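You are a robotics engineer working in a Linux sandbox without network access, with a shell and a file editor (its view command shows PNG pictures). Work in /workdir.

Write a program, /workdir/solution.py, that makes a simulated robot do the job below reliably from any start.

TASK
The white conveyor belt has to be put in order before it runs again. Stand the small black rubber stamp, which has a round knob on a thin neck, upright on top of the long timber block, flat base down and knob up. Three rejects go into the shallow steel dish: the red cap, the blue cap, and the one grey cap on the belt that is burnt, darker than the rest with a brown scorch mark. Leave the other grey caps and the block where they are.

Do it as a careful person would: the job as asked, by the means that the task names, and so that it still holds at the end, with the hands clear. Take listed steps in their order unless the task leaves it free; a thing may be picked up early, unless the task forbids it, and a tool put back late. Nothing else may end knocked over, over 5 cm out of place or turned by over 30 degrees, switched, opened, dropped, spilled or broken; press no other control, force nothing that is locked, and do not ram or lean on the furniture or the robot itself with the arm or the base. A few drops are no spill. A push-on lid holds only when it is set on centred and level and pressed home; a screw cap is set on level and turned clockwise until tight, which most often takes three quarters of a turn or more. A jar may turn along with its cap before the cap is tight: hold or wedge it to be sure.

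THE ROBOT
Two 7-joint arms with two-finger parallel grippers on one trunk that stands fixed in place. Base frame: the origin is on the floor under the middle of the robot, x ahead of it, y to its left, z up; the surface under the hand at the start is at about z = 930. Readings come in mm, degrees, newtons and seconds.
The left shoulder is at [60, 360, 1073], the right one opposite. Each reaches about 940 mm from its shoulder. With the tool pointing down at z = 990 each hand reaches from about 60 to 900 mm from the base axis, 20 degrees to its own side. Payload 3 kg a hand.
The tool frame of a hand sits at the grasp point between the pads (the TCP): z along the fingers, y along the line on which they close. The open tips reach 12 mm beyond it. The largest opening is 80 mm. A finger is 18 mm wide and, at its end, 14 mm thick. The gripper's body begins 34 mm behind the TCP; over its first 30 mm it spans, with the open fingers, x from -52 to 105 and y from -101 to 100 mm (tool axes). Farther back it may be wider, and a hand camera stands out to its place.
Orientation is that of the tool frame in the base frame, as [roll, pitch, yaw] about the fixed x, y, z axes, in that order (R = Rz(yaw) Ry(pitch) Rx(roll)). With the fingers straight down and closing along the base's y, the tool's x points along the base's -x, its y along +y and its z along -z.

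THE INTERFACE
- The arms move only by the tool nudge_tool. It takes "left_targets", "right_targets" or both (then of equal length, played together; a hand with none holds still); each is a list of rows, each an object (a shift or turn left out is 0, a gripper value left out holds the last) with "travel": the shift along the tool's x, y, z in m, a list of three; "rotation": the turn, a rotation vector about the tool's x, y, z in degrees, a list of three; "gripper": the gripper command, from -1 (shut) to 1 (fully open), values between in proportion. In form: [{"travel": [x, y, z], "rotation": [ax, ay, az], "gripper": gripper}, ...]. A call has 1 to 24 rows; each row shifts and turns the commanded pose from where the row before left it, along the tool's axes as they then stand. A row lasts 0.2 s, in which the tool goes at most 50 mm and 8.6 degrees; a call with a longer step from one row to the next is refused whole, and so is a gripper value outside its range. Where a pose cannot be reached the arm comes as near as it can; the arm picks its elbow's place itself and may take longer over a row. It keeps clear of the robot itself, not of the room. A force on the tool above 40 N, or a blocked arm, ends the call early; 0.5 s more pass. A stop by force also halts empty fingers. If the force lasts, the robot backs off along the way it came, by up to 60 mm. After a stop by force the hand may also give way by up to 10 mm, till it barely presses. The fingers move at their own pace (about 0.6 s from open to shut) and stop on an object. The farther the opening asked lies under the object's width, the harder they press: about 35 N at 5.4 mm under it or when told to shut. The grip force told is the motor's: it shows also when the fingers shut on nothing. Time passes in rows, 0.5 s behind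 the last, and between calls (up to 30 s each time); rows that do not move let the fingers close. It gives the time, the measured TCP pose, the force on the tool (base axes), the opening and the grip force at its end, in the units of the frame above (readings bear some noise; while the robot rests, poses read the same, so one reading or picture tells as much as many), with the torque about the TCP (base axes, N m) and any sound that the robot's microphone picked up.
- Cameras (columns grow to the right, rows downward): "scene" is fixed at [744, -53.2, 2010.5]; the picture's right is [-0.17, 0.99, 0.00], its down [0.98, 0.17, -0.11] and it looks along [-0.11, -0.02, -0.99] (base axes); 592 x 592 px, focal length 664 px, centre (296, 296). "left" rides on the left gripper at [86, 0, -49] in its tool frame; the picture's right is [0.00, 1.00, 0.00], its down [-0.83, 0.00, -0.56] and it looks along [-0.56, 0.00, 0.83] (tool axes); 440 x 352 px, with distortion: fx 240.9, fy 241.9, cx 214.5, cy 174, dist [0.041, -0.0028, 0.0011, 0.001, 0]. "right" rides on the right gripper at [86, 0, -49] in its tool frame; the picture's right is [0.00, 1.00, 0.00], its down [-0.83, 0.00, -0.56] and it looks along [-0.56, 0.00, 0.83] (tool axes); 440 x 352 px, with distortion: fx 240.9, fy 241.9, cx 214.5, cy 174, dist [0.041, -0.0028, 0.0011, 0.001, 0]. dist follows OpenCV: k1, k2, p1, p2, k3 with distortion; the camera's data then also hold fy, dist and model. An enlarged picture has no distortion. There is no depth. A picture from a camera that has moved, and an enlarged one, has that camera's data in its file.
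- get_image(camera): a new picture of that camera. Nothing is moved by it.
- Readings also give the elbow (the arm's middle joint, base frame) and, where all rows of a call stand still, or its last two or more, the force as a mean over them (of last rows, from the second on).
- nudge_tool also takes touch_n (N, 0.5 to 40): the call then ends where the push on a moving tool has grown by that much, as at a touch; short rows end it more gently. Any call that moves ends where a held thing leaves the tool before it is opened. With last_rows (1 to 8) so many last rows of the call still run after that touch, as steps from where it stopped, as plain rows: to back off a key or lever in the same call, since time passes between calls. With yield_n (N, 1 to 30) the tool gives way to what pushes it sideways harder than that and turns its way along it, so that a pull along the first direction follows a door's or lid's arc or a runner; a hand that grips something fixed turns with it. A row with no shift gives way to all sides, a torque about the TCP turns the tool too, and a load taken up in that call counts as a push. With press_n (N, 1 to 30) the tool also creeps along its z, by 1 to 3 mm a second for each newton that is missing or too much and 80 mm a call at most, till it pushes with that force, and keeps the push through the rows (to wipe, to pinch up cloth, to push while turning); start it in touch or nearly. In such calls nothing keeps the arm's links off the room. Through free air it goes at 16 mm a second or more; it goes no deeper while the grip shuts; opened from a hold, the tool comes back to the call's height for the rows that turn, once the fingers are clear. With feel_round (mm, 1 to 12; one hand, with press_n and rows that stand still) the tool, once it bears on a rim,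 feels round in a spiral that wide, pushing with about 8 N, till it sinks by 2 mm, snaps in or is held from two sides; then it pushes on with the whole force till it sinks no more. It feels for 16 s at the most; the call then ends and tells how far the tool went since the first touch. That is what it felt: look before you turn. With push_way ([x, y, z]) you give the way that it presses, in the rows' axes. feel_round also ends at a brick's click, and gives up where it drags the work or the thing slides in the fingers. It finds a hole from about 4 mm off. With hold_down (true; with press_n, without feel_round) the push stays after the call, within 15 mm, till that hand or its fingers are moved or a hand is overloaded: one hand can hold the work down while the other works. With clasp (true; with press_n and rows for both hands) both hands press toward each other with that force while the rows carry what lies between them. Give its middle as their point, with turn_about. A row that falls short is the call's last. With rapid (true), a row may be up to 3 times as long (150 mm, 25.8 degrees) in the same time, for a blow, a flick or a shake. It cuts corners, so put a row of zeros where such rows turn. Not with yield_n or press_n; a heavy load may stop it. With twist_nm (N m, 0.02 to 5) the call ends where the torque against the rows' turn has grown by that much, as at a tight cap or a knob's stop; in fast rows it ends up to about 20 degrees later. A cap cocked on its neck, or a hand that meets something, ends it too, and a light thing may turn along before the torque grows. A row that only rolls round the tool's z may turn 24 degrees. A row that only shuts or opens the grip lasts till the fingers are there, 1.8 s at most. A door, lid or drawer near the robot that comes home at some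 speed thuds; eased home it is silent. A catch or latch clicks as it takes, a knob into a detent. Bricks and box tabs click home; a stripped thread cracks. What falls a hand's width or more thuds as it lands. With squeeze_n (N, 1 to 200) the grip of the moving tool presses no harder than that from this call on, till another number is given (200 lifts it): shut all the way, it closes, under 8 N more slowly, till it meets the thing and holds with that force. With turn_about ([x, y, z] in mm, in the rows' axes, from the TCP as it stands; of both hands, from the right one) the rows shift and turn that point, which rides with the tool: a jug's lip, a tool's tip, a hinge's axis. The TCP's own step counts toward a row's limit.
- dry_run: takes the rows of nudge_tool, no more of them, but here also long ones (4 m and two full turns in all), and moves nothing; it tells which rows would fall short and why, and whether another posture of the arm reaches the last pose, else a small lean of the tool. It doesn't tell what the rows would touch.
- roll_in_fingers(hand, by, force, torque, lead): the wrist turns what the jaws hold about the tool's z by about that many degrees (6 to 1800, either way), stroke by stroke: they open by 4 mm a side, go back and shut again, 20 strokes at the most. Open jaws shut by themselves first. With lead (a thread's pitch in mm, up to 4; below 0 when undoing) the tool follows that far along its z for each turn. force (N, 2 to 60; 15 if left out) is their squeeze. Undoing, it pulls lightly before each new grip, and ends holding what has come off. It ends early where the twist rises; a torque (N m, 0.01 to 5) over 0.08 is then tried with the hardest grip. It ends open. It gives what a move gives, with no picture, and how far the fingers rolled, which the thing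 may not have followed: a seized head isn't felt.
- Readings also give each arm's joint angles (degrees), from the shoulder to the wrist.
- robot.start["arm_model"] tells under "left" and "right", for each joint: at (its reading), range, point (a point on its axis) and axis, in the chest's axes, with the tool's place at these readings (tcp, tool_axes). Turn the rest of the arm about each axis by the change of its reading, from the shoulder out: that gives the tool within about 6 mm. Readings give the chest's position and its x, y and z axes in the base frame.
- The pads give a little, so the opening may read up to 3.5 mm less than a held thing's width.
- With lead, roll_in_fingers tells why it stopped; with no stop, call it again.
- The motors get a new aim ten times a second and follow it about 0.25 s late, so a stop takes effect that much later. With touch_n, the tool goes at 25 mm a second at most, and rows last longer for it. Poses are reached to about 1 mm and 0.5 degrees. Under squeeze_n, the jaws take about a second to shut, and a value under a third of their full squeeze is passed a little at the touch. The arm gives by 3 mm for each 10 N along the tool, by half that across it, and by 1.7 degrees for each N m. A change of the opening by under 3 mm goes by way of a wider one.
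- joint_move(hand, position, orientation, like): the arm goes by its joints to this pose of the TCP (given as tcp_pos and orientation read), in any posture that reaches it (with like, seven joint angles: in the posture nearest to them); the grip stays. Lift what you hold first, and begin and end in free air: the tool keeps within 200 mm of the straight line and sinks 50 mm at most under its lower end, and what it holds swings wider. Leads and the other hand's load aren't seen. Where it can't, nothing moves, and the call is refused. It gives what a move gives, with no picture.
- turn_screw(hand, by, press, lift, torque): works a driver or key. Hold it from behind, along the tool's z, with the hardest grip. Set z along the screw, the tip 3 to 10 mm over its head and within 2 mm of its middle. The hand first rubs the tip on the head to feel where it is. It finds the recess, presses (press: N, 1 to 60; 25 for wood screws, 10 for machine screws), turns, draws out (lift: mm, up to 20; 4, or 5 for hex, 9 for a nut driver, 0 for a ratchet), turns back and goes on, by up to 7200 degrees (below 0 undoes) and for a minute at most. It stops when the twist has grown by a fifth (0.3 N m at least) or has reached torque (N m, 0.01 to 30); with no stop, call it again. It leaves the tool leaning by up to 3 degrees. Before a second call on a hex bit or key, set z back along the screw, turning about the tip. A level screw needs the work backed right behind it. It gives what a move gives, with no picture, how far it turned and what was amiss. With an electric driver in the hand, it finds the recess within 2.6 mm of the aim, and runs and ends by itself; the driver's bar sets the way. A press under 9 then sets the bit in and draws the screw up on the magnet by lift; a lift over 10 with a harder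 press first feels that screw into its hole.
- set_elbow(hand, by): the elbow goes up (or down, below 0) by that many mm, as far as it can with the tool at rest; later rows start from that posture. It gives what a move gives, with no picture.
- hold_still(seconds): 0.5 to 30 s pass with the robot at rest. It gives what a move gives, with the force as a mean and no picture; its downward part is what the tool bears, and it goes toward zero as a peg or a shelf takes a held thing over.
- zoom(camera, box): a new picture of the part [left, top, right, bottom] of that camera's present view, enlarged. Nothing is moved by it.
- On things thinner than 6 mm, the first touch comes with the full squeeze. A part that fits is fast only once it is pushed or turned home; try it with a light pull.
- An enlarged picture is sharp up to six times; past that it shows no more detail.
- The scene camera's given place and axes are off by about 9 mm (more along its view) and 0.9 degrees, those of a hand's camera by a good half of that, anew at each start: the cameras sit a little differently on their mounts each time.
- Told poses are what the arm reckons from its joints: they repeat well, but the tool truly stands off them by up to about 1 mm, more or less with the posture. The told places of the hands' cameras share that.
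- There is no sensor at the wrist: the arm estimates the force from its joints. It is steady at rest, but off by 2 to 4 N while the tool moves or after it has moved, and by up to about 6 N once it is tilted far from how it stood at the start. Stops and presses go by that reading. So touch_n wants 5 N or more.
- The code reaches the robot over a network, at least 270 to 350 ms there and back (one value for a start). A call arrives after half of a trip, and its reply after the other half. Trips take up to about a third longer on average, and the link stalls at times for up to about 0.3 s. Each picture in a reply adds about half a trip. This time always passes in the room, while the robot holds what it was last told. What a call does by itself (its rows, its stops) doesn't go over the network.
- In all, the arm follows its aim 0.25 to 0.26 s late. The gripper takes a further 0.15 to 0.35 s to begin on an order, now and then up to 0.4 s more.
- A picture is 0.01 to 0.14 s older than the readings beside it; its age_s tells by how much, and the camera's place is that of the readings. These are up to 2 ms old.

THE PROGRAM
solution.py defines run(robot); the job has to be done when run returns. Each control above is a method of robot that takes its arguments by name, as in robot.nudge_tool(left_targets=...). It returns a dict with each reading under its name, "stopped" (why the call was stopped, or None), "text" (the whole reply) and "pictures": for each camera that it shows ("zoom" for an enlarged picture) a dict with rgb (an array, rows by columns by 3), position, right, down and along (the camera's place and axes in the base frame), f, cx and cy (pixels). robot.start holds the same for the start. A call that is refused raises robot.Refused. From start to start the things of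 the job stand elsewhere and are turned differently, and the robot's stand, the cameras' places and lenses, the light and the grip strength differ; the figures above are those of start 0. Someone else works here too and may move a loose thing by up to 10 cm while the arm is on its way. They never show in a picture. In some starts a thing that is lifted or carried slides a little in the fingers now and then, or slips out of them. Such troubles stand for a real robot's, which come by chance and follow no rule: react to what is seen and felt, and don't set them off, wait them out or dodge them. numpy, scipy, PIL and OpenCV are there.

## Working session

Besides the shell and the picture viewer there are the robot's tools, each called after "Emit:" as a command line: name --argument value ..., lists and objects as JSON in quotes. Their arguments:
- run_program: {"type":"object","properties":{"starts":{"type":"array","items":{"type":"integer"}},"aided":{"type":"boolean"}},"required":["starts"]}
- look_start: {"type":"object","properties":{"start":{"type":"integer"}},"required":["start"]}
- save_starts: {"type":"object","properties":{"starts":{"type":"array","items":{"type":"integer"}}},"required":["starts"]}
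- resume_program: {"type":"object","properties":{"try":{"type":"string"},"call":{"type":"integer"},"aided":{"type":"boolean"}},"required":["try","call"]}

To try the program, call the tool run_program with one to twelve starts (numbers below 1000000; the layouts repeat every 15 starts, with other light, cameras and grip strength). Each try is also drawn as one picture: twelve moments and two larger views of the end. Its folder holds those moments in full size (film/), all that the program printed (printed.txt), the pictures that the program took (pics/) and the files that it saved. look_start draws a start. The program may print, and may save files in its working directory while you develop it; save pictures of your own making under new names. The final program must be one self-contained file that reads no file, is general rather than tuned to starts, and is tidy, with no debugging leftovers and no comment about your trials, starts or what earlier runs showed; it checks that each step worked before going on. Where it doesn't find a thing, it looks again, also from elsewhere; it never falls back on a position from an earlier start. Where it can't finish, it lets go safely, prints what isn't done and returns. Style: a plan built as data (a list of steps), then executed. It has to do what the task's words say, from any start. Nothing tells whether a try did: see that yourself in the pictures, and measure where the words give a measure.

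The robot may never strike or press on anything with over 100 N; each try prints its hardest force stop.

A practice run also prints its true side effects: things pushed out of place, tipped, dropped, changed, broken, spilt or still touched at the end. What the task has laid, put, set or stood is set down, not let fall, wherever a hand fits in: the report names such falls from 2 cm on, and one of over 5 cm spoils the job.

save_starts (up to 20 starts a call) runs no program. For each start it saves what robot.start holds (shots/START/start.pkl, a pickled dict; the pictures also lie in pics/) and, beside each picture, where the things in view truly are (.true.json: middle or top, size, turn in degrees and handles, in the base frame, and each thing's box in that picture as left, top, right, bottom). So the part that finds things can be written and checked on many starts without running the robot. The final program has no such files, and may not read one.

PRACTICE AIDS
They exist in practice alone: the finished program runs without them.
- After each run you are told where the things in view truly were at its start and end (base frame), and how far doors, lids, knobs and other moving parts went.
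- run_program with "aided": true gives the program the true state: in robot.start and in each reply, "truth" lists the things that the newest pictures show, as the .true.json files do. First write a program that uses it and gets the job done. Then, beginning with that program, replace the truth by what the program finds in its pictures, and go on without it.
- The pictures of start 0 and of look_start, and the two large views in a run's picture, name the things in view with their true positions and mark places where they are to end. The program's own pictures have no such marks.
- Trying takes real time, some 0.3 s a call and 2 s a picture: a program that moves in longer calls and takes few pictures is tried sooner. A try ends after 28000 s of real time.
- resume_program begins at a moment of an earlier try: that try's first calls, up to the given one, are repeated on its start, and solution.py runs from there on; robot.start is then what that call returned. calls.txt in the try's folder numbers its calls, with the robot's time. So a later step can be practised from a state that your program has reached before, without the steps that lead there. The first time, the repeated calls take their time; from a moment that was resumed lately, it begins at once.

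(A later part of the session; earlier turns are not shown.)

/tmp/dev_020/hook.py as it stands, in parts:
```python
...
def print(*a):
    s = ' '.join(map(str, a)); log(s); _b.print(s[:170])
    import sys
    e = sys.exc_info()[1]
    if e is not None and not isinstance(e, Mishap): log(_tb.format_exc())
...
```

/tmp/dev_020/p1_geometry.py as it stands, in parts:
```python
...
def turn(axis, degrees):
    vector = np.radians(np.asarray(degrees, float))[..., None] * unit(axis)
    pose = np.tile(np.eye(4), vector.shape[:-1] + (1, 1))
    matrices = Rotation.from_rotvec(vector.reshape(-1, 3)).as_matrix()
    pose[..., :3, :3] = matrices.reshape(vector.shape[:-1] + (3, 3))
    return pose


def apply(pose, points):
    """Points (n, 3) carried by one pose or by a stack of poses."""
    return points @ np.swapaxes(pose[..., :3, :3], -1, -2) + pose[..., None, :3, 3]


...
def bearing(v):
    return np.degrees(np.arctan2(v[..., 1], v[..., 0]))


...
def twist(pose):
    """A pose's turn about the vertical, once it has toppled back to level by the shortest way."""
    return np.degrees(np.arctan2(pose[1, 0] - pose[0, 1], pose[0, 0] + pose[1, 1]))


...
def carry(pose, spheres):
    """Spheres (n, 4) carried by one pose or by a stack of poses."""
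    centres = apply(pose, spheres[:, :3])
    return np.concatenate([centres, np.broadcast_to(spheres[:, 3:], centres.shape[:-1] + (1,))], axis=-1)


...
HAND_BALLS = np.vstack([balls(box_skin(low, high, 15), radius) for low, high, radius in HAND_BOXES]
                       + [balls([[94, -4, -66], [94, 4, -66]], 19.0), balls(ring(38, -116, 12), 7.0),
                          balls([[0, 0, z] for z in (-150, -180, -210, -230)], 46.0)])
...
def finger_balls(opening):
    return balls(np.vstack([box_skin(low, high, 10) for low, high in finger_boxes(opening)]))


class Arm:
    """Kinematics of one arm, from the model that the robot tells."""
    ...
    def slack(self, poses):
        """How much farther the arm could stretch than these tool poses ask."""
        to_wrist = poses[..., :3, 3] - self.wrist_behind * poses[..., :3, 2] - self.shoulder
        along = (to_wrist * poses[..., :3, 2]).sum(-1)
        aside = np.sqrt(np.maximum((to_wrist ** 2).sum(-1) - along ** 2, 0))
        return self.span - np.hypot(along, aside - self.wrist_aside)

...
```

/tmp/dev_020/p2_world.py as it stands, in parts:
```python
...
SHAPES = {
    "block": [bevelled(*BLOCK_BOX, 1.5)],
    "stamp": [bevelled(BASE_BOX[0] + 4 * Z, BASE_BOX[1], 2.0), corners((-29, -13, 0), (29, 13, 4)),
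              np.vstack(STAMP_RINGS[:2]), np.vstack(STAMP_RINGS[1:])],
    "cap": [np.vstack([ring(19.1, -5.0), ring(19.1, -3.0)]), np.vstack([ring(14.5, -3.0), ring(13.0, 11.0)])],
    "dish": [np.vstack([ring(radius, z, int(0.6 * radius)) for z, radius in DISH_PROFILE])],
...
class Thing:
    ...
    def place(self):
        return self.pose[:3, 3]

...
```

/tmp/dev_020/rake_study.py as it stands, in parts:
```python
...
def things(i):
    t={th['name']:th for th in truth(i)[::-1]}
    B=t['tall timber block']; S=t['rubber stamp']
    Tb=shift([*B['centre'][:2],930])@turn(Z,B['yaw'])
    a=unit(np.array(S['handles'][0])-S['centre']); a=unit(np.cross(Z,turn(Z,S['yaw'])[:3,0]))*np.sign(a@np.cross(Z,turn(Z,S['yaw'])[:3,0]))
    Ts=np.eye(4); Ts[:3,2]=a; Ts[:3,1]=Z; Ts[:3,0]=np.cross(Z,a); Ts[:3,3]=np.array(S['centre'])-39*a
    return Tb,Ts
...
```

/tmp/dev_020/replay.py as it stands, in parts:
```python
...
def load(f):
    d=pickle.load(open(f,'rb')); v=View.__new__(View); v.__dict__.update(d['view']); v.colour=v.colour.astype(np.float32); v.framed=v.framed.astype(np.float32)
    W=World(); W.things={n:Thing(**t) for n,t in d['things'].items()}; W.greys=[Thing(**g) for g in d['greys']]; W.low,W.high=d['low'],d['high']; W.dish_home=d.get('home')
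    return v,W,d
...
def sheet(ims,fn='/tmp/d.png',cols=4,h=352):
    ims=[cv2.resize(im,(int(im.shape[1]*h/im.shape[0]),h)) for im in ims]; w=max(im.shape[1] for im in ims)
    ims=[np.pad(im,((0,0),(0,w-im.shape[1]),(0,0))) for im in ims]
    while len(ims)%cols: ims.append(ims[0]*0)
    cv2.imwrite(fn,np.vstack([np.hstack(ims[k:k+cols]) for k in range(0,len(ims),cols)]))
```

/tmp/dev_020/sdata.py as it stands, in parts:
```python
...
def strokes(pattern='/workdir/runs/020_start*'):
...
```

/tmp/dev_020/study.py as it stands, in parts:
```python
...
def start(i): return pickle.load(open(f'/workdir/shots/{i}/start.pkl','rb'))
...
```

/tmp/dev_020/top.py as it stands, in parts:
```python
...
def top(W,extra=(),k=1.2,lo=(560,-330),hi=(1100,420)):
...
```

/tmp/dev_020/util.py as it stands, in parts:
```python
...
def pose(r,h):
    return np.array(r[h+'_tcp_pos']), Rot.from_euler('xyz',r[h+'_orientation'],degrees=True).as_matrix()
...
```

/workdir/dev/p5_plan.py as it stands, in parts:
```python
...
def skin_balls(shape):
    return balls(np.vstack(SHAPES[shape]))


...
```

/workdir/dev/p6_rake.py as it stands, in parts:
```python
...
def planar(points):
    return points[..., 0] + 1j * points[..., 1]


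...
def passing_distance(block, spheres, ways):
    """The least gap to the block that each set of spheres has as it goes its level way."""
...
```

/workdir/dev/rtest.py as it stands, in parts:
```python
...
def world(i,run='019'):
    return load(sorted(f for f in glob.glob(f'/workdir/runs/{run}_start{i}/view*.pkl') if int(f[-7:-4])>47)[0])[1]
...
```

```bash
cd /workdir/dev; cat p7_job.py; cat hook.py
```

```text
from p6_rake import *


# ---------------------------------------------------------------- doing the job

PARK = ((330, 540, 1320), 0, 0)
LOOKOUTS = (((660, 20, 1210), 60, -8), ((560, 130, 1270), -10, -10), ((700, 190, 1250), -90, -10),
            ((800, 90, 1250), -175, -30), ((520, 420, 1230), 170, -20))
WIDTHS = {"stamp": (22.0, 35.0), "cap": (15.0, 44.0), "dish": (1.2, 12.0)}
SEATING = {"stamp": 5.0, "cap": 5.0, "dish": 9.0}
LAST_LOOK = {"stamp": HOVER, "cap": HOVER, "dish": 2 * HOVER}
LANDMARKS = ("block", "stamp", "red cap", "blue cap")
LEAST_SCORCH = 20.0
ATTEMPTS, PATIENCE = 20, 10


def mirrored(hand, place, heading, lean):
    side = 1.0 if hand == "left" else -1.0
    return hand_pose(np.multiply(place, [1, side, 1]), side * heading, lean)


def unmoved(before, now, slack):
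    """Whether two sightings of a thing agree within so many mm and degrees; a block's two ends are alike."""
    ends = (0, 180) if before.shape == "block" else (0,)
    return before.rest == now.rest and any(max(gap(before.pose @ turn(Z, end), now.pose)) < slack for end in ends)


@dataclass
class Load:
    """What a hand holds: its name, its pose in the tool's frame, and the fingers' opening on it."""
    hand: str
    name: str
    hold: np.ndarray
    width: float


class Worker:
    def __init__(self, robot):
        self.rig, self.world = Rig(robot), World()
        self.planner = RakePlanner(self.rig.arms, self.world)
        self.load = None
        self.mislaid = set()
        self.dish_borrowed = False

    # ---- getting about

    def carried(self, hand):
        return self.load.name if self.load and self.load.hand == hand else None

    def bulk(self, hand):
        """Spheres, in the tool's frame, that cover a hand and what it holds."""
        load = [carry(self.load.hold, skin_balls(shape_of(self.load.name)))] if self.carried(hand) else []
        return np.vstack([HAND_BALLS, finger_balls(self.rig.opening(hand)), *load])

    def travel(self, hand, goal, onward=()):
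        """Bring the hand to the goal: low and straight for a short way or a level carry, else aloft by the joints."""
        rig, name = self.rig, self.carried(hand)
        self.park(HANDS[1 - HANDS.index(hand)])
        start = rig.pose(hand)
        distance, angle = gap(start, goal)
        if (distance < 160 and angle < 50) or (name and max(start[2, 2], goal[2, 2]) < -0.65):
            route = self.planner.route(hand, start, goal, self.bulk(hand), [name])
            if route is not None and rig.reaches(hand, np.array([*route, *onward])):
                for stop in route:
                    rig.glide(hand, stop, CARRY_PACE if name else FREE_PACE)
                return
        self.fly(hand, goal)

    def fly(self, hand, goal):
        rig, bulk = self.rig, self.bulk(hand)
        pace = CARRY_PACE if self.carried(hand) else FREE_PACE
        rig.glide(hand, self.planner.aloft(hand, rig.pose(hand), bulk), pace)
        poses, postures = self.planner.flight(hand, rig.joints(hand), goal, bulk)
        for pose, joints in zip(poses, postures):
            if not rig.swing(hand, pose, joints):
                rig.glide(hand, pose, pace)
        rig.glide(hand, poses[-1], pace)
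        rig.glide(hand, goal, pace)

    def park(self, hand):
        if gap(self.rig.pose(hand), mirrored(hand, *PARK))[0] > 20:
            self.fly(hand, mirrored(hand, *PARK))

    def stow(self):
        for hand in HANDS:
            self.park(hand)

    # ---- looking

    def views_from(self, posts):
        """A picture from each of the hands' posts that can be got to."""
        for hand, pose in posts:
            try:
                self.travel(hand, pose)
            except Hindrance as hindrance:
                print(f"A view is left out, as {hindrance}")
            else:
                yield self.rig.look(hand)

    def overviews(self):
        """Pictures of the whole belt: from the scene camera, then from each free hand at its lookouts."""
        self.stow()
        yield self.rig.look("scene")
        yield from self.views_from((hand, mirrored(hand, *lookout)) for hand, lookout in product(HANDS, LOOKOUTS)
                                   if not self.carried(hand))

    def close_ups(self, place, distance=230.0):
        """Pictures of one place, each from another side."""
        hands = [hand for hand in HANDS if not self.carried(hand)]
        return self.views_from(self.planner.viewpoints(place, distance, hands))

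    def survey(self):
        """Find the things and the belt's edges, and learn how the cameras sit."""
        world, sightings = self.world, []
        views = list(self.overviews())
        for name in LANDMARKS:
            found = [(view, thing) for view in views for thing in view.find(name, world)[:1]]
            if found:
                best = max((thing for _, thing in found),
                           key=lambda one: one.quality + sum(two.quality for _, two in found if apart(one, two) < 20))
                world.things[name] = best
                sightings += [(view, name, thing) for view, thing in found
                              if apart(thing, best) < (70 if view.camera == "scene" else 30)]
        if "block" not in world.things:
            raise DeadEnd("the block is not seen")
        self.rig.mounts, poses = calibrate(sightings, world.things, self.rig.mounts)
        for name, pose in poses.items():
            world.things[name].pose = pose
        for view in views:
            view.set_mount(self.rig.mounts[view.camera])
            view.mask_robot()
        dishes = [dish for view in views for dish in view.find_dish(world)]
        if dishes:
            self.note_dish(max(dishes, key=lambda dish: dish.quality))
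        world.low, world.high = belt_edges(views, world)
        world.greys = grey_caps(views, world)

    def pick_out_burnt_cap(self):
        """Look closely at the grey caps, the darkest first, till one shows the scorch mark."""
        world = self.world
        self.stow()
        scene = self.rig.look("scene")
        doubtful = list(world.greys)
        for cap in world.greys:
            if any(cap is other for other in doubtful) and scene.sees(cap.place + ring(25, 0, 8), world).all():
                close = self.rig.enlarge(scene, cap.place, 170)
                doubtful = [other for other in doubtful if not close.sees(other.place + ring(25, 0, 8), world).all()]
                if self.spot("burnt cap", close):
                    return
        for cap in doubtful + world.greys:
            view = next(self.close_ups(cap.place), None)
            if view and self.spot("burnt cap", self.rig.enlarge(view, cap.place, 120)):
                return
        raise DeadEnd("no grey cap shows a scorch mark")

    def burnt_caps(self, view):
        """What may be the burnt cap in a picture: a scorched cap, or once that was seen, a grey one in its place."""
        world, last = self.world, self.world.things.get("burnt cap")
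        caps = [cap for cap in view.find("grey cap", world) if not world.in_dish(cap.place)]
        found = sorted((cap for cap in caps if view.scorch(cap) > LEAST_SCORCH), key=view.scorch, reverse=True)
        if last:
            found += [cap for cap in caps
                      if apart(cap, last) < 20 and all(apart(cap, grey) > 25 for grey in world.greys)]
            if world.in_dish(last.place) or "burnt cap" in self.mislaid:
                found += view.find_grey_in_dish(world) if "dish" in world.things else []
        return found

    def note_dish(self, dish):
        """Take in a sighting of the dish. Its home, and the caps in it, go along where someone else has moved it."""
        world, last = self.world, self.world.things.get("dish")
        if last and apart(last, dish) < 15 and dish.quality < last.quality - 0.1 and "dish" not in self.mislaid:
            return
        if last is None or (apart(last, dish) > 20 and not self.dish_borrowed):
            world.dish_home = dish.pose
            for name in self.caps_in_dish():
                world.things[name].pose = shift(dish.place - last.place) @ world.things[name].pose
        world.things["dish"] = dish
        self.dish_borrowed &= max(gap(world.dish_home, dish.pose)) > 20

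    def caps_in_dish(self):
        world = self.world
        return [name for name in REJECTS if name in world.things and world.in_dish(world.things[name].place)]

    def spot(self, name, view):
        """Take a thing's place from a picture, if the picture shows it."""
        world = self.world
        if name == "dish":
            found = [dish for dish in view.find_dish(world) if dish.quality > 0.35]
        else:
            found = self.burnt_caps(view) if name == "burnt cap" else view.find(name, world)
        if not found:
            return False
        if name == "dish":
            self.note_dish(found[0])
        else:
            world.things[name] = found[0]
        if name == "burnt cap":
            world.greys = [grey for grey in world.greys if apart(grey, found[0]) > 20]
        self.mislaid.discard(name)
        return True

    def search(self, name):
        """Look for a thing where it was last known, then all over the belt."""
        last = self.world.things.get(name)
        near = islice(self.close_ups(last.place + 10 * Z, 300.0), 2) if last and name != "block" else []
        if not any(self.spot(name, view) for view in chain(near, self.overviews())):
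            self.mislaid.add(name)
            raise DeadEnd(f"the {name} is not found")

    def locate(self, *names):
        for name in names:
            if name not in self.world.things or name in self.mislaid:
                self.search(name)

    def stays(self, name, hand, slack):
        """Look at a thing again, from a hand that hovers there if it can, and tell whether it is where it was."""
        before, hover = self.world.things[name], self.rig.pose(hand)
        if name == "block" and not self.rig.look("scene").belies(before):
            return True
        if name == "block" or not self.spot(name, self.rig.look(hand)):
            self.search(name)
            if unmoved(before, self.world.things[name], slack):
                self.travel(hand, hover)
        return unmoved(before, self.world.things[name], slack)

    # ---- handling

    def take(self, name, move):
        """Grip and lift a thing. Tells False, with nothing touched, where it lies otherwise than planned for."""
        rig, hand, planned = self.rig, move.hand, self.world.things[name]
        rig.grip(hand, OPENINGS[planned.shape])
        self.travel(hand, backed(move.grasp, LAST_LOOK[planned.shape]), [move.grasp])
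        if not self.stays(name, hand, 10):
            return False
        hold = np.linalg.inv(move.grasp) @ planned.pose
        grasp = self.world.things[name].pose @ np.linalg.inv(hold)
        self.mislaid.add(name)
        rig.glide(hand, backed(grasp, 30), CARRY_PACE)
        rig.glide(hand, grasp, SLOW_PACE, touch_n=10)
        width = rig.grip(hand, 0)
        least, most = WIDTHS[planned.shape]
        if not least < width < most:
            raise Mishap(f"the fingers shut to {width:.0f} mm on the {name}")
        self.load = Load(hand, name, hold, width)
        self.dish_borrowed |= name == "dish"
        rig.glide(hand, lifted(grasp), SLOW_PACE)
        self.check_hold()
        return True

    def check_hold(self):
        load = self.load
        before, load.width = load.width, self.rig.opening(load.hand)
        if load.width < 1.2:
            self.lose_track()
            raise Mishap(f"the {load.name} has slipped out of the fingers")
        if abs(load.width - before) > 5:
            raise Mishap(f"the {load.name} has slid in the fingers")

    def lose_track(self):
        load, self.load = self.load, None
        thing, held = self.world.things[load.name], self.rig.pose(load.hand) @ load.hold
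        thing.pose = shift((held[:3, 3] - thing.place) * [1, 1, 0]) @ thing.pose
        if load.name == "dish":
            thing.pose = shift(thing.place) @ turn(Z, twist(held))

    def deliver(self, goal):
        """Carry the held thing to the goal, see that the goal has not moved, and set the thing down there."""
        rig, planner, load = self.rig, self.planner, self.load
        for _ in range(3):
            release, cost = planner.release(load.name, planner.rests(load.name, goal), load.hand, load.hold,
                                            rig.joints(load.hand))
            if not np.isfinite(cost):
                break
            self.travel(load.hand, planner.raised(load.hand, release, 90), [lifted(release), release])
            self.check_hold()
            if goal == "belt" or self.stays(goal, load.hand, 6):
                return self.set_down(release, goal)
        raise DeadEnd(f"there is no way to leave the {load.name} at the {goal}")

    def set_down(self, release, goal):
        """Lower the held thing till it is felt to stand, let go, and draw the hand back."""
        rig, load = self.rig, self.load
        rig.glide(load.hand, lifted(release), CARRY_PACE)
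        force = SEATING[shape_of(load.name)]
        rig.feel(load.hand, lifted(release, 8), SLOW_PACE, touch_n=force + 3)
        touched = rig.feel(load.hand, lifted(release, -14), FINE_PACE, touch_n=force)
        self.check_hold()
        if not touched and goal == "block":
            rig.glide(load.hand, lifted(release), SLOW_PACE)
            self.mislaid.add(goal)
            raise Mishap(f"the {load.name} meets no {goal}")
        self.world.things[load.name].pose = release @ load.hold
        self.let_go(load.hand, RELEASE_OPENINGS[shape_of(load.name)])

    def let_go(self, hand, opening):
        self.rig.grip(hand, opening)
        self.load, pose = None, self.rig.pose(hand)
        self.rig.glide(hand, backed(pose, 30), SLOW_PACE)
        self.rig.glide(hand, backed(pose), CARRY_PACE)

    def recover(self):
        """After a mishap: put down what a hand still holds, and draw low hands back."""
        rig = self.rig
        for _ in range(3):
            with suppress(Exception):
                if self.load:
                    self.check_hold()
                    self.deliver("belt")
        if self.load:
            pose = rig.pose(self.load.hand)
            rig.feel(self.load.hand, lifted(pose, BELT_Z - pose[2, 3]), SLOW_PACE, touch_n=6)
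            self.lose_track()
        for hand in HANDS:
            if rig.pose(hand)[2, 3] < SAFE_LEVEL - 20:
                with suppress(Mishap):
                    self.let_go(hand, min(rig.opening(hand) + 20, FULL_OPENING))

    def carry_out(self, name, move):
        """Make a move and see where the thing ends. Tells False where the thing had been moved beforehand."""
        if not self.take(name, move):
            return False
        self.deliver(move.goal)
        if not self.spot(name, self.rig.look(move.hand)):
            self.search(name)
        return True

    def make_way(self, name):
        """Bring a cap forward while there is no stamp on the block for the arm to sweep off."""
        self.locate("block", name)
        move = self.planner.lies_past_block(name) and self.planner.move(name, "belt")
        return not move or self.carry_out(name, move)

    def arrived(self, name, goal):
        thing = self.world.things[name]
        if goal == "dish":
            return bool(self.world.in_dish(thing.place))
        return thing.rest == "standing" and thing.floor == BLOCK_TOP

    def bring(self, name, goal):
        """One try at bringing a thing to its goal, or nearer to it; tells whether it is seen to be there."""
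        self.locate(goal, name)
        if not self.arrived(name, goal):
            move = self.planner.next_move(name, goal)
            if move:
                self.carry_out(name, move)
            elif name == "stamp":
                self.rake()
            else:
                raise DeadEnd(f"no hand can take hold of the {name}")
        return self.arrived(name, goal)

    # ---- raking

    def rake(self):
        """Sweep the stamp nearer with the empty dish, and put the dish back."""
        world, planner = self.world, self.planner
        self.locate("dish")
        if self.caps_in_dish():
            raise DeadEnd("the stamp lies out of reach, and the dish is no longer free to serve as a rake")
        place = world.things["stamp"].place
        hands = sorted(HANDS, key=lambda hand: np.linalg.norm(place - planner.arms[hand].shoulder))
        stroke = next(filter(None, map(planner.stroke, hands)), None)
        if stroke is None:
            raise DeadEnd("the stamp lies out of reach, even for the dish as a rake")
        if self.take("dish", stroke.fetch):
            self.mislaid.add("stamp")
            self.sweep(stroke)
            self.deliver("belt")
            self.stow()
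            scene = self.rig.look("scene")
            for name in MOVABLE:
                self.spot(name, scene)

    def sweep(self, stroke):
        """Dip the dish in behind the stamp, draw it along, and lift it out; a firm touch ends the dip or the draw."""
        rig, planner, hand, stamp = self.rig, self.planner, stroke.fetch.hand, self.world.things["stamp"]
        self.fly(hand, planner.swung_up(hand, stroke.start, 120))
        self.check_hold()
        rig.glide(hand, planner.swung_up(hand, stroke.start, 40), CARRY_PACE)
        rig.feel(hand, stroke.start, SLOW_PACE, touch_n=12)
        dipped = rig.pose(hand)
        if gap(dipped, stroke.start)[0] < 15:
            rig.feel(hand, shift(stroke.way) @ stroke.start, SLOW_PACE, touch_n=25)
            stamp.pose = shift((rig.pose(hand) - dipped)[:3, 3] * [1, 1, 0]) @ stamp.pose
            rig.glide(hand, shift(-8 * unit(stroke.way)) @ rig.pose(hand), SLOW_PACE)
        rig.glide(hand, planner.swung_up(hand, rig.pose(hand), 120), CARRY_PACE)
        self.check_hold()

    def return_dish(self):
        """One try at putting the dish back, if it has served as a rake; tells whether it is seen to be in its place."""
        self.locate("dish")
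        if self.dish_borrowed:
            move = self.planner.move("dish", "belt")
            if move is None:
                raise DeadEnd("no hand can take hold of the dish")
            self.carry_out("dish", move)
        return not self.dish_borrowed

    def review(self):
        """Look at all four things again, so that any that is out of place is fetched once more."""
        self.stow()
        scene = self.rig.look("scene")
        for name in ("dish", "stamp", *REJECTS):
            thing = self.world.things.get(name)
            seen = thing is not None and scene.sees(thing.place[None]).all()
            if not (seen and self.spot(name, self.rig.enlarge(scene, thing.place, 240))):
                self.mislaid.add(name)


@dataclass
class Step:
    what: str
    action: object
    arguments: tuple = ()


TIDYING = [
    Step("stand the stamp on the block", Worker.bring, ("stamp", "block")),
    Step("leave the dish in its place", Worker.return_dish),
    *(Step(f"put the {name} into the dish", Worker.bring, (name, "dish")) for name in REJECTS),
]
PLAN = [
    Step("survey the belt", Worker.survey),
    Step("pick out the burnt cap", Worker.pick_out_burnt_cap),
    *(Step(f"have the {name} on the near side of the block", Worker.make_way, (name,)) for name in REJECTS),
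    *TIDYING,
    Step("look the work over", Worker.review),
    *TIDYING,
    Step("draw the hands clear", Worker.stow),
]


def execute(worker, step):
    """Try a step till it works, and tell whether it did. A step that has more to do tells False."""
    patience = PATIENCE
    for _ in range(ATTEMPTS):
        try:
            if step.action(worker, *step.arguments) in (True, None):
                return True
        except Exception as trouble:
            print(f"Trying to {step.what}: {trouble}")
            if isinstance(trouble, Hindrance):
                worker.planner.hindered[trouble.hand].append(trouble.pose)
            with suppress(Exception):
                worker.recover()
            patience -= getattr(trouble, "weight", DeadEnd.weight)
            if patience <= 0:
                break
    return False


def run(robot):
    worker = Worker(robot)
    done = {step.what: execute(worker, step) for step in PLAN}
    undone = [what for what, worked in done.items() if not worked]
    print("Not done: " + "; ".join(undone) if undone else "All done.")
import pickle, time as _time, traceback as _tb, builtins as _b
_run = run
_W = [None]
def log(*a):
    open('log.txt', 'a').write('%s: %s\n' % (_W[0] and _W[0].rig.robot.n, ' '.join(map(str, a))))
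def print(*a):
    s = ' '.join(map(str, a)); log(s); _b.print(s[:170])
    import sys
    e = sys.exc_info()[1]
    if e is not None and not isinstance(e, Mishap): log(_tb.format_exc())
class _Spy:
    def __init__(self, robot): self.r = robot; self.start = robot.start; self.Refused = robot.Refused; self.n = 0; self.truth = robot.start.get('truth'); self.trace = []
    def __getattr__(self, name):
        def call(**kw):
            try: out = getattr(self.r, name)(**kw)
            except self.r.Refused as e:
                log('   [refused]', name, str(e)[:60]); raise
            self.n += 1
            if out.get('truth') and out.get('pictures'): self.truth = out['truth']
            if name in ('nudge_tool', 'joint_move'):
                self.trace.append((self.n, name, {k: v for k, v in out.items() if k not in ('pictures', 'text', 'truth', 'arm_model')}))
            return out
        return call
def _wrap(cls, name, after):
    f = getattr(cls, name)
    def g(self, *a, **k):
        t = _time.time(); r = f(self, *a, **k); after(self, r, _time.time() - t, *a); return r
    setattr(cls, name, g)
def _saw(self, v, t, *a):
    c = dict(v.__dict__, rgb=None, colour=v.colour.astype(np.float16), framed=v.framed.astype(np.float16)); W = _W[0].world
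    pickle.dump(dict(view=c, n=self.robot.n, things={n: t.__dict__ for n, t in W.things.items()}, greys=[g.__dict__ for g in W.greys], low=W.low, high=W.high, home=W.dish_home, mounts=self.mounts,
                     load=_W[0].load and _W[0].load.__dict__, poses={h: self.pose(h) for h in HANDS}, joints={h: self.joints(h) for h in HANDS}, truth=self.robot.truth), open('view%03d.pkl' % self.robot.n, 'wb'))
_wrap(Rig, 'look', _saw)
def _spotted(self, r, t, name, view):
    th = self.world.things.get(name)
    log('  spot', name, view.camera, '%s %s %.2f%s' % (th.place.round().astype(int), th.rest[:4], th.quality, ' yaw %.0f' % twist(th.pose) if name == 'dish' else '') if r else '-')
_wrap(Worker, 'spot', _spotted)
_wrap(Worker, 'survey', lambda s, r, t: log('survey', s.world.low, s.world.high, {n: th.place[:2].round().astype(int).tolist() for n, th in s.world.things.items()}, len(s.world.greys)))
_take = Worker.take
def _spy_take(self, name, move):
    log('take', name, move.hand, move.goal, '%.1f' % move.cost); r = _take(self, name, move)
    if r: log('  held', self.load.width)
    return r
Worker.take = _spy_take
_letgo = Worker.let_go
def _spy_letgo(self, hand, opening):
    if self.load: log('  let go', self.load.name, ((self.rig.pose(hand) @ self.load.hold)[:3, 3] - self.world.things[self.load.name].place).round(1), self.rig.opening(hand))
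    _letgo(self, hand, opening)
Worker.let_go = _spy_letgo
_wrap(RakePlanner, 'stroke', lambda s, r, t, hand: log('stroke', hand, r and 'way %s cost %.1f slack %.0f' % (r.way[:2].round(), r.cost, s.arms[hand].slack(r.start)), '%.0fs' % t))
_feel = Rig.feel
def _spy_feel(self, hand, goal, pace, **k):
    r = _feel(self, hand, goal, pace, **k)
    if k.get('touch_n', 0) > 10: log('  rake', k, bool(r), np.round(gap(self.pose(hand), goal), 1), self.reading[hand + '_contact_force'])
    return r
Rig.feel = _spy_feel
_init = Worker.__init__
def _spy_init(self, robot): _W[0] = self; _init(self, robot)
Worker.__init__ = _spy_init
def run(robot):
    np.set_printoptions(precision=1, suppress=True, linewidth=200); t0 = _time.time(); spy = _Spy(robot)
    try: _run(spy)
    finally: pickle.dump(spy.trace, open('trace.pkl', 'wb'))
    log('real %.0f s' % (_time.time() - t0))
_sweep = Worker.sweep
def _spy_sweep(self, stroke):
    n0 = self.rig.robot.n; W = self.world
    d = dict(things={n: dict(t.__dict__, pose=t.pose.copy()) for n, t in W.things.items()}, hand=stroke.fetch.hand, start=stroke.start, way=stroke.way, hold=self.load.hold, cost=stroke.cost, n0=n0)
    try: _sweep(self, stroke)
    finally: pickle.dump(dict(d, n1=self.rig.robot.n), open('stroke%03d.pkl' % n0, 'wb'))
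Worker.sweep = _spy_sweep
```

```bash
cd /workdir/dev; cat top.py replay.py study.py ed.py; ls /workdir /workdir/runs | head -150 | tr '\n' ' '; cat > /tmp/lay.py <<'E'
from top import *
from rtest import world
ims=[]
for i in (31,35,40,43):
    W=world(i); ims.append(top(W,k=0.6,lo=(300,-600),hi=(1150,600)))
    print(i,{n:t.place[:2].round().tolist() for n,t in W.things.items()}, W.low,W.high, 'stamp axis',bearing(W.things['stamp'].pose[:3,2]).round(), 'block',twist(W.things['block'].pose).round())
sheet(ims,'/tmp/a.png',cols=2,h=480)
E
./py /tmp/lay.py
```

```text
from replay import *
def top(W,extra=(),k=1.2,lo=(560,-330),hi=(1100,420)):
    im=np.full((int((hi[0]-lo[0])*k),int((hi[1]-lo[1])*k),3),245,np.uint8)
    px=lambda p:np.round((p[...,[1,0]]-[lo[1],lo[0]])*k*8).astype(np.int32)
    col={'block':(90,160,210),'stamp':(20,20,20),'dish':(170,170,170),'red cap':(0,0,220),'blue cap':(220,60,0),'burnt cap':(30,60,100)}
    for n,t in list(W.things.items())+[('g',g) for g in W.greys]:
        for part in SHAPES[t.shape]: cv2.fillConvexPoly(im,cv2.convexHull(px(apply(t.pose,part))),col.get(n,(130,130,130)),cv2.LINE_AA,3)
    for shape,pose,c in extra:
        for part in SHAPES[shape]: cv2.polylines(im,[cv2.convexHull(px(apply(pose,part)))],True,c,1,cv2.LINE_AA,3)
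    return im
import sys; sys.path.insert(0,'/workdir/dev')
import pickle,glob,time
from p7_job import *
np.set_printoptions(precision=1,suppress=True,linewidth=200)
def load(f):
    d=pickle.load(open(f,'rb')); v=View.__new__(View); v.__dict__.update(d['view']); v.colour=v.colour.astype(np.float32); v.framed=v.framed.astype(np.float32)
    W=World(); W.things={n:Thing(**t) for n,t in d['things'].items()}; W.greys=[Thing(**g) for g in d['greys']]; W.low,W.high=d['low'],d['high']; W.dish_home=d.get('home')
    return v,W,d
def picture(v,things=(),k=1):
    im=np.clip(v.colour[:,:,::-1]*215,0,255).astype(np.uint8).copy(); im[~v.free]=im[~v.free]//2+np.array([0,0,90],np.uint8)
    im=cv2.resize(im,None,fx=k,fy=k,interpolation=cv2.INTER_CUBIC)
    for th in things:
        for part in SHAPES[th.shape]:
            px=(v.project(apply(th.pose,part))+0.5)*k-0.5; cv2.polylines(im,[cv2.convexHull(np.round(np.clip(px,-5e3,5e3)*8).astype(np.int32))],True,(0,200,0),1,shift=3)
    return im
def sheet(ims,fn='/tmp/d.png',cols=4,h=352):
    ims=[cv2.resize(im,(int(im.shape[1]*h/im.shape[0]),h)) for im in ims]; w=max(im.shape[1] for im in ims)
    ims=[np.pad(im,((0,0),(0,w-im.shape[1]),(0,0))) for im in ims]
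    while len(ims)%cols: ims.append(ims[0]*0)
    cv2.imwrite(fn,np.vstack([np.hstack(ims[k:k+cols]) for k in range(0,len(ims),cols)]))
import sys; sys.path.insert(0,'/workdir/dev')
import pickle,json,time
from p1_geometry import *
def start(i): return pickle.load(open(f'/workdir/shots/{i}/start.pkl','rb'))
def truth(i): return json.load(open(f'/workdir/shots/{i}/pics/000_scene.true.json'))['things']
def tcp(r,h):
    T=shift(r[h+'_tcp_pos']); T[:3,:3]=Rotation.from_euler('xyz',r[h+'_orientation'],degrees=True).as_matrix(); return T
if __name__=='__main__':
    s=start(0)
    for h in HANDS:
        a=Arm(h,s); print(a.span,a.wrist_aside,a.wrist_behind)
        for i in (1,2,3):
            r=start(i); T=a.forward(np.array([r[h+'_joint angles']]))[0][0]; print(gap(T,tcp(r,h)))
        rng=np.random.default_rng(0); n=1000
        P=shift(np.c_[rng.uniform(450,950,n),a.side*rng.uniform(-50,450,n),rng.uniform(940,1200,n)])@turn(Z,rng.uniform(-60,60,n))@turn(Y,-rng.uniform(-20,80,n))@DOWN@turn(Z,rng.uniform(0,360,n))
        t=time.time(); q,ok=a.solve(P); sl=a.slack(P); print(time.time()-t, ok[sl>5].mean(), ok[(sl>1)&(sl<10)].mean(), ok[sl<-1].mean())
        bad=(~ok)&(sl>5); print(np.round(q[bad][:8]))
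def edit(f,pairs):
    s=open('/workdir/dev/'+f).read()
    for a,b in pairs:
        assert s.count(a)==1,(f,a,s.count(a))
        s=s.replace(a,b)
    open('/workdir/dev/'+f,'w').write(s)
def span(f,a,b,new):
    s=open('/workdir/dev/'+f).read(); i=s.index(a); j=len(s) if b is None else s.index(b,i)
    open('/workdir/dev/'+f,'w').write(s[:i]+new+s[j:])
/workdir: dev pics runs shots solution.py start0  /workdir/runs: 002_start10 004_start13 005_start0 006_start4 007_start0 007_start1 007_start2 007_start3 007_start4 007_start5 007_start6 007_start7 008_start5 009_start5 010_start0 010_start3 011_start0 011_start5 012_start0 012_start1 012_start10 012_start13 012_start5 013_start1 013_start10 013_start11 013_start12 013_start13 013_start2 013_start4 013_start5 013_start6 013_start7 013_start8 013_start9 014_start1 015_start2 016_start2 017_start2 018_start8 019_start30 019_start31 019_start32 019_start33 019_start34 019_start35 019_start36 019_start37 019_start38 019_start40 019_start43 019_start44 020_start100 020_start46 020_start50 020_start55 020_start58 020_start61 020_start65 020_start70 020_start76 020_start80 020_start85 020_start95 021_start50 021_start80 021_start85 021_start95 31 {'block': [923.0, 173.0], 'stamp': [961.0, 130.0], 'red cap': [797.0, -9.0], 'blue cap': [707.0, 73.0], 'dish': [719.0, -202.0]} [  476. -1000.] [1502.  557.] stamp axis -49.0 block 41.0
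35 {'block': [907.0, 190.0], 'stamp': [959.0, 164.0], 'red cap': [611.0, -88.0], 'blue cap': [572.0, 49.0], 'dish': [598.0, -373.0]} [ 425. -814.] [1502.  509.] stamp axis -26.0 block 64.0
40 {'block': [923.0, 113.0], 'stamp': [970.0, 81.0], 'red cap': [629.0, 97.0], 'blue cap': [603.0, 352.0], 'dish': [619.0, -224.0], 'burnt cap': [818.0, -231.0]} [ 425. -763.] [1502.  557.] stamp axis -34.0 block 56.0
43 {'block': [786.0, 73.0], 'stamp': [844.0, 74.0], 'red cap': [654.0, -60.0], 'blue cap': [600.0, 198.0], 'dish': [512.0, -179.0]} [ 374. -661.] [1502.  701.] stamp axis 1.0 block 91.0
```

View /tmp/a.png

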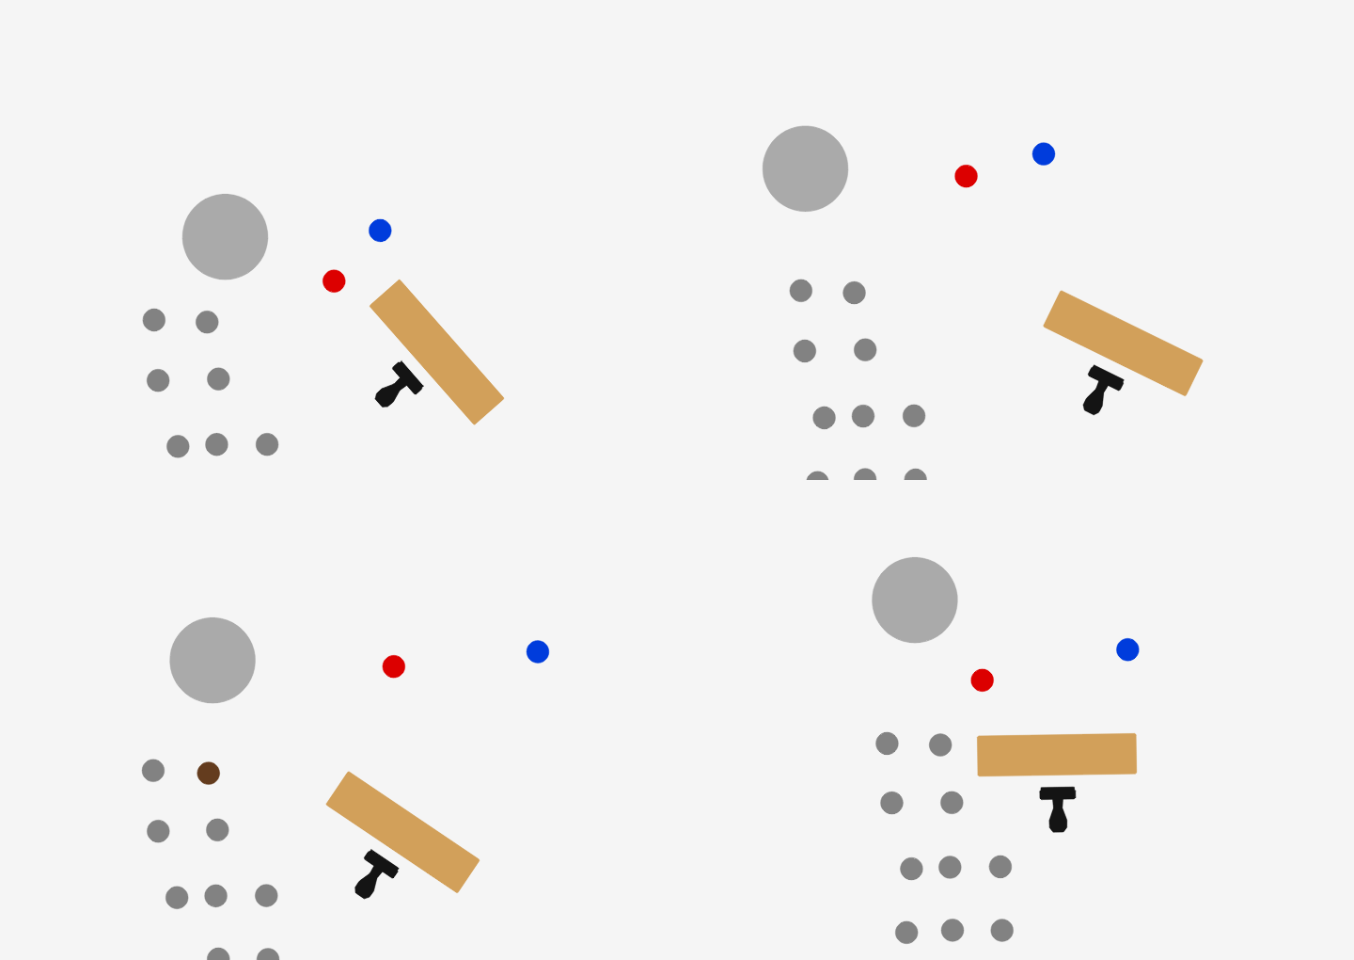

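```bash
cd /workdir/runs; ls 020_start58 | grep -v view | head -20; cat 020_start58/printed.txt | head -30; echo; cat 020_start58/log.txt | cut -c1-130 | head -150
```

```text
calls.txt
film
film.png
log.txt
pics
printed.txt
solution.py
stroke056.pkl
stroke077.pkl
trace.pkl
Trying to stand the stamp on the block: the left hand has lost what it held
All done.

46:   spot burnt cap scene [ 767 -133  941] flat 0.85
46: stroke left way [-11. 217.] cost 3.5 slack 21 126s
46: take dish left belt 0.0
52:   spot dish left [ 512 -179  930] flat 0.80 yaw 0
56:   held 2.7
58: Trying to stand the stamp on the block: the left hand has lost what it held
61:   spot stamp scene [843  74 945] lyin 0.98
65:   spot dish right [ 587 -183  930] flat 0.74 yaw 55
65: stroke left way [ -4. 240.] cost 3.3 slack 28 137s
65: take dish left belt 0.2
73:   spot dish left [ 589 -181  930] flat 0.65 yaw 55
77:   held 2.7
84:   rake {'touch_n': 12} False [0.6 0.2] [1.1, -4.3, 0.3]
86:   rake {'touch_n': 25} False [4.2 0.5] [2.7, -2.9, -2.0]
96:   rake {'touch_n': 12.0} False [0.6 0.2] [0.7, -1.3, 1.5]
97:   let go dish [0.7 0.6 2.8] 2.7
105:   spot stamp scene -
105:   spot dish scene [ 513 -177  930] flat 0.65 yaw -0
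105:   spot red cap scene [653 -59 941] flat 1.00
105:   spot blue cap scene [599 199 941] flat 1.00
110:   spot stamp left [814 230 945] lyin 0.87
110: take stamp left block 2.0
115:   spot stamp left [813 229 945] lyin 0.93
119:   held 28.6
128:   let go stamp [-0.  -0.1  0.2] 28.6
132:   spot stamp left -
137:   spot stamp left [ 785   73 1020] stan 0.99
137: take red cap left dish 0.5
145:   spot red cap left [653 -58 941] flat 1.00
149:   held 38.4
152:   spot dish left [ 513 -177  930] flat 0.65 yaw -0
155:   let go red cap [-0.5 -0.1 -1.4] 38.1
159:   spot red cap left [ 544 -176  956] flat 1.00
159: take blue cap left dish 0.6
164:   spot blue cap left [599 199 941] flat 1.00
168:   held 39.4
171:   spot dish left [ 513 -177  930] flat 0.65 yaw -0
174:   let go blue cap [-0.2 -0.2 -1.6] 39.1
178:   spot blue cap left [ 497 -148  956] flat 1.00
178: take burnt cap right dish 2.0
186:   spot burnt cap right [ 765 -134  941] flat 0.69
190:   held 35.7
193:   spot dish right [ 513 -177  930] flat 0.65 yaw -0
196:   let go burnt cap [ 0.8  0.3 -0.4] 35.7
200:   spot burnt cap right [ 499 -203  956] flat 0.70
204:   spot dish scene [ 513 -177  930] flat 0.66 yaw -0
205:   spot stamp scene [ 787   73 1020] stan 0.99
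206:   spot red cap scene [ 544 -177  956] flat 1.00
207:   spot blue cap scene [ 495 -149  956] flat 1.00
208:   spot burnt cap scene [ 500 -205  956] flat 0.62
208: All done.
208: real 1253 s
```

```bash
cd /workdir/dev; cat > /tmp/real.py <<'E'
from top import *
from study import start
S=pickle.load(open('/tmp/strokes.pkl','rb'))
for s in S:
    D=s['a']@s['hold']; t=s['a']; W=s['W']; i=int(s['name'].split('start')[1].split('/')[0]) if 'start' in s['name'] else int(''.join(c for c in s['name'].split('/')[0] if c.isdigit()))
    arm=Arm(s['hand'],start(i%15)); blk=W.things['block']; st=W.things['stamp']
    tilt=np.degrees(np.arccos(D[2,2])); yaw=bearing(D[:3,2]); F=turn(Z,yaw)@turn(Y,tilt); loc=F[:3,:3].T@(t[:3,3]-D[:3,3])
    body=carry(t,np.vstack([HAND_BALLS,finger_balls(3)])); way=planar((s['b']-s['a'])[:3,3])
    print('%-12s L%2d %s tilt %3.0f yaw %4.0f around %4.0f | way %4.0f len %3.0f | down %2.0f toolyaw %3.0f xz %.2f| low %2.0f slack %3.0f blk-hand %3.0f blk-dish %3.0f | blockdir %3.0f | stamp %s ax %4.0f moved %s'%(s['name'][-7:],i%15,s['hand'][0],tilt,yaw%360,bearing(loc)%360,np.angle(way,True)%360,abs(way),np.degrees(np.arcsin(-t[2,2])),bearing(t[:3,2]),t[2,0],apply(D,SHAPES['dish'][0])[:,2].min()-930,arm.slack(t),
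       passing_distance(blk,body[None],np.array([way]))[0],passing_distance(blk,carry(D,skin_balls('dish'))[None],np.array([way]))[0],twist(blk.pose)%180,st.place[:2].round(),bearing(st.pose[:3,2]),(s['after']-st.pose)[:2,3].round()))
E
./py /tmp/real.py
```

```text
t100/56      L10 l tilt  89 yaw  146 around  136 | way  235 len 172 | down 23 toolyaw -33 xz -0.62| low 24 slack   1 blk-hand  -4 blk-dish  -2 | blockdir  56 | stamp [971.  81.] ax  -34 moved [-0. -0.]
rt46/57      L 1 l tilt  89 yaw  121 around  101 | way  221 len 137 | down 33 toolyaw -48 xz -0.82| low 12 slack   2 blk-hand  -2 blk-dish   5 | blockdir  41 | stamp [961. 130.] ax  -49 moved [ -61. -115.]
rt46/94      L 1 l tilt  85 yaw  143 around  128 | way  239 len 129 | down 38 toolyaw -45 xz -0.55| low 10 slack  11 blk-hand  -5 blk-dish  10 | blockdir  41 | stamp [900.  16.] ax   44 moved [-100. -105.]
rt50/57      L 5 l tilt  86 yaw  158 around  117 | way  246 len 179 | down 35 toolyaw -19 xz 0.71| low 11 slack  11 blk-hand  -5 blk-dish   9 | blockdir  64 | stamp [958. 166.] ax  -26 moved [ -15. -158.]
rt50/97      L 5 l tilt  65 yaw  128 around  126 | way  246 len 167 | down 35 toolyaw -36 xz 0.72| low 10 slack  11 blk-hand  -1 blk-dish   9 | blockdir  64 | stamp [943.   8.] ax   77 moved [ -41. -158.]
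t50/183      L 5 r tilt  92 yaw  206 around  206 | way  206 len 189 | down 20 toolyaw  34 xz -0.36| low  5 slack  45 blk-hand 103 blk-dish  79 | blockdir  64 | stamp [ 902. -150.] ax   93 moved [-132. -100.]
rt58/77      L13 l tilt  72 yaw  125 around  150 | way   91 len 240 | down 35 toolyaw -49 xz -0.43| low 10 slack  29 blk-hand  17 blk-dish   9 | blockdir  91 | stamp [843.  74.] ax    1 moved [-29. 156.]
rt61/58      L 1 l tilt 102 yaw  131 around  112 | way  220 len 195 | down 26 toolyaw -49 xz -0.79| low 24 slack  14 blk-hand  -4 blk-dish   2 | blockdir  41 | stamp [961. 130.] ax  -49 moved [ -6. -18.]
rt61/95      L 1 l tilt  92 yaw  125 around  105 | way  220 len 124 | down 34 toolyaw -48 xz -0.79| low 13 slack   7 blk-hand  -3 blk-dish   5 | blockdir  41 | stamp [955. 111.] ax  -44 moved [ -7. -37.]
t61/131      L 1 l tilt  85 yaw  136 around   94 | way  152 len  65 | down 35 toolyaw -29 xz 0.81| low  8 slack  20 blk-hand  -1 blk-dish  26 | blockdir  41 | stamp [948.  74.] ax  -31 moved [-7. 21.]
t61/167      L 1 l tilt 112 yaw  178 around  204 | way  207 len 212 | down  0 toolyaw   8 xz 0.39| low  8 slack  13 blk-hand  10 blk-dish  11 | blockdir  41 | stamp [941.  95.] ax  -62 moved [-15. -19.]
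t61/201      L 1 l tilt  96 yaw  194 around  211 | way  183 len 191 | down 13 toolyaw  14 xz 0.47| low  5 slack  31 blk-hand  27 blk-dish   1 | blockdir  41 | stamp [926.  76.] ax -134 moved [-143.  -50.]
t61/276      L 1 l tilt   5 yaw  250 around  237 | way  115 len  87 | down 72 toolyaw -92 xz 0.18| low  4 slack  44 blk-hand  39 blk-dish  29 | blockdir  41 | stamp [784.  27.] ax -167 moved [-22.  79.]
rt65/58      L 5 l tilt  88 yaw  154 around  116 | way  243 len 234 | down 35 toolyaw -24 xz 0.71| low 13 slack  13 blk-hand  -4 blk-dish  12 | blockdir  64 | stamp [959. 164.] ax  -26 moved [ -36. -190.]
rt70/58      L10 l tilt  90 yaw  144 around  106 | way  236 len 114 | down 34 toolyaw -29 xz -0.79| low 11 slack   2 blk-hand  -4 blk-dish   3 | blockdir  56 | stamp [969.  81.] ax  -34 moved [-22. -99.]
rt70/95      L10 r tilt  85 yaw  154 around   86 | way  193 len  87 | down 32 toolyaw  -6 xz -0.84| low 10 slack  27 blk-hand  16 blk-dish  34 | blockdir  56 | stamp [947. -18.] ax   16 moved [-15.  13.]
t70/131      L10 r tilt  92 yaw  174 around  128 | way  176 len  54 | down 24 toolyaw  -6 xz 0.68| low  7 slack  26 blk-hand  15 blk-dish  12 | blockdir  56 | stamp [933.  -5.] ax   -5 moved [-20.  16.]
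t70/191      L10 l tilt  96 yaw  121 around  103 | way  237 len 207 | down 32 toolyaw -52 xz -0.82| low 15 slack  12 blk-hand  -4 blk-dish   4 | blockdir  56 | stamp [913.  11.] ax  -41 moved [-114. -168.]
rt76/77      L 1 l tilt 101 yaw  131 around  112 | way  221 len 213 | down 29 toolyaw -49 xz -0.77| low 21 slack   7 blk-hand  -4 blk-dish   5 | blockdir  42 | stamp [959. 130.] ax  -48 moved [ -9. -27.]
t76/113      L 1 l tilt 105 yaw  199 around  234 | way  221 len 190 | down 15 toolyaw  21 xz 0.74| low 14 slack   5 blk-hand   2 blk-dish   8 | blockdir  42 | stamp [950. 103.] ax  -45 moved [-130.  -85.]
t76/148      L 1 l tilt  78 yaw  136 around  144 | way  136 len 217 | down 32 toolyaw -44 xz -0.47| low  6 slack  26 blk-hand  67 blk-dish  21 | blockdir  42 | stamp [821.  18.] ax  -60 moved [-85. 138.]
t76/186      L 1 l tilt  35 yaw  301 around  210 | way  106 len 208 | down 58 toolyaw  82 xz 0.48| low  5 slack  76 blk-hand  69 blk-dish  13 | blockdir  42 | stamp [736. 156.] ax  -75 moved [-67. 182.]
rt85/59      L10 l tilt 102 yaw  145 around  110 | way  236 len 104 | down 29 toolyaw -35 xz -0.78| low 22 slack   6 blk-hand  -4 blk-dish   3 | blockdir  56 | stamp [971.  82.] ax  -34 moved [ -6. -17.]
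t85/164      L10 l tilt  99 yaw  146 around  128 | way  234 len 100 | down 24 toolyaw -41 xz -0.67| low 27 slack   9 blk-hand  -4 blk-dish   5 | blockdir  56 | stamp [959.  64.] ax  -30 moved [  6. -13.]
t85/200      L10 r tilt  69 yaw  149 around   80 | way  236 len   0 | down 36 toolyaw  -7 xz 0.76| low  8 slack  15 blk-hand  22 blk-dish  60 | blockdir  56 | stamp [964.  51.] ax  -26 moved [-3. -0.]
t95/102      L 5 l tilt  89 yaw  151 around  116 | way  241 len 115 | down 33 toolyaw -26 xz 0.73| low 22 slack  11 blk-hand   4 blk-dish  15 | blockdir  64 | stamp [960. 164.] ax  -26 moved [  -6. -101.]
```

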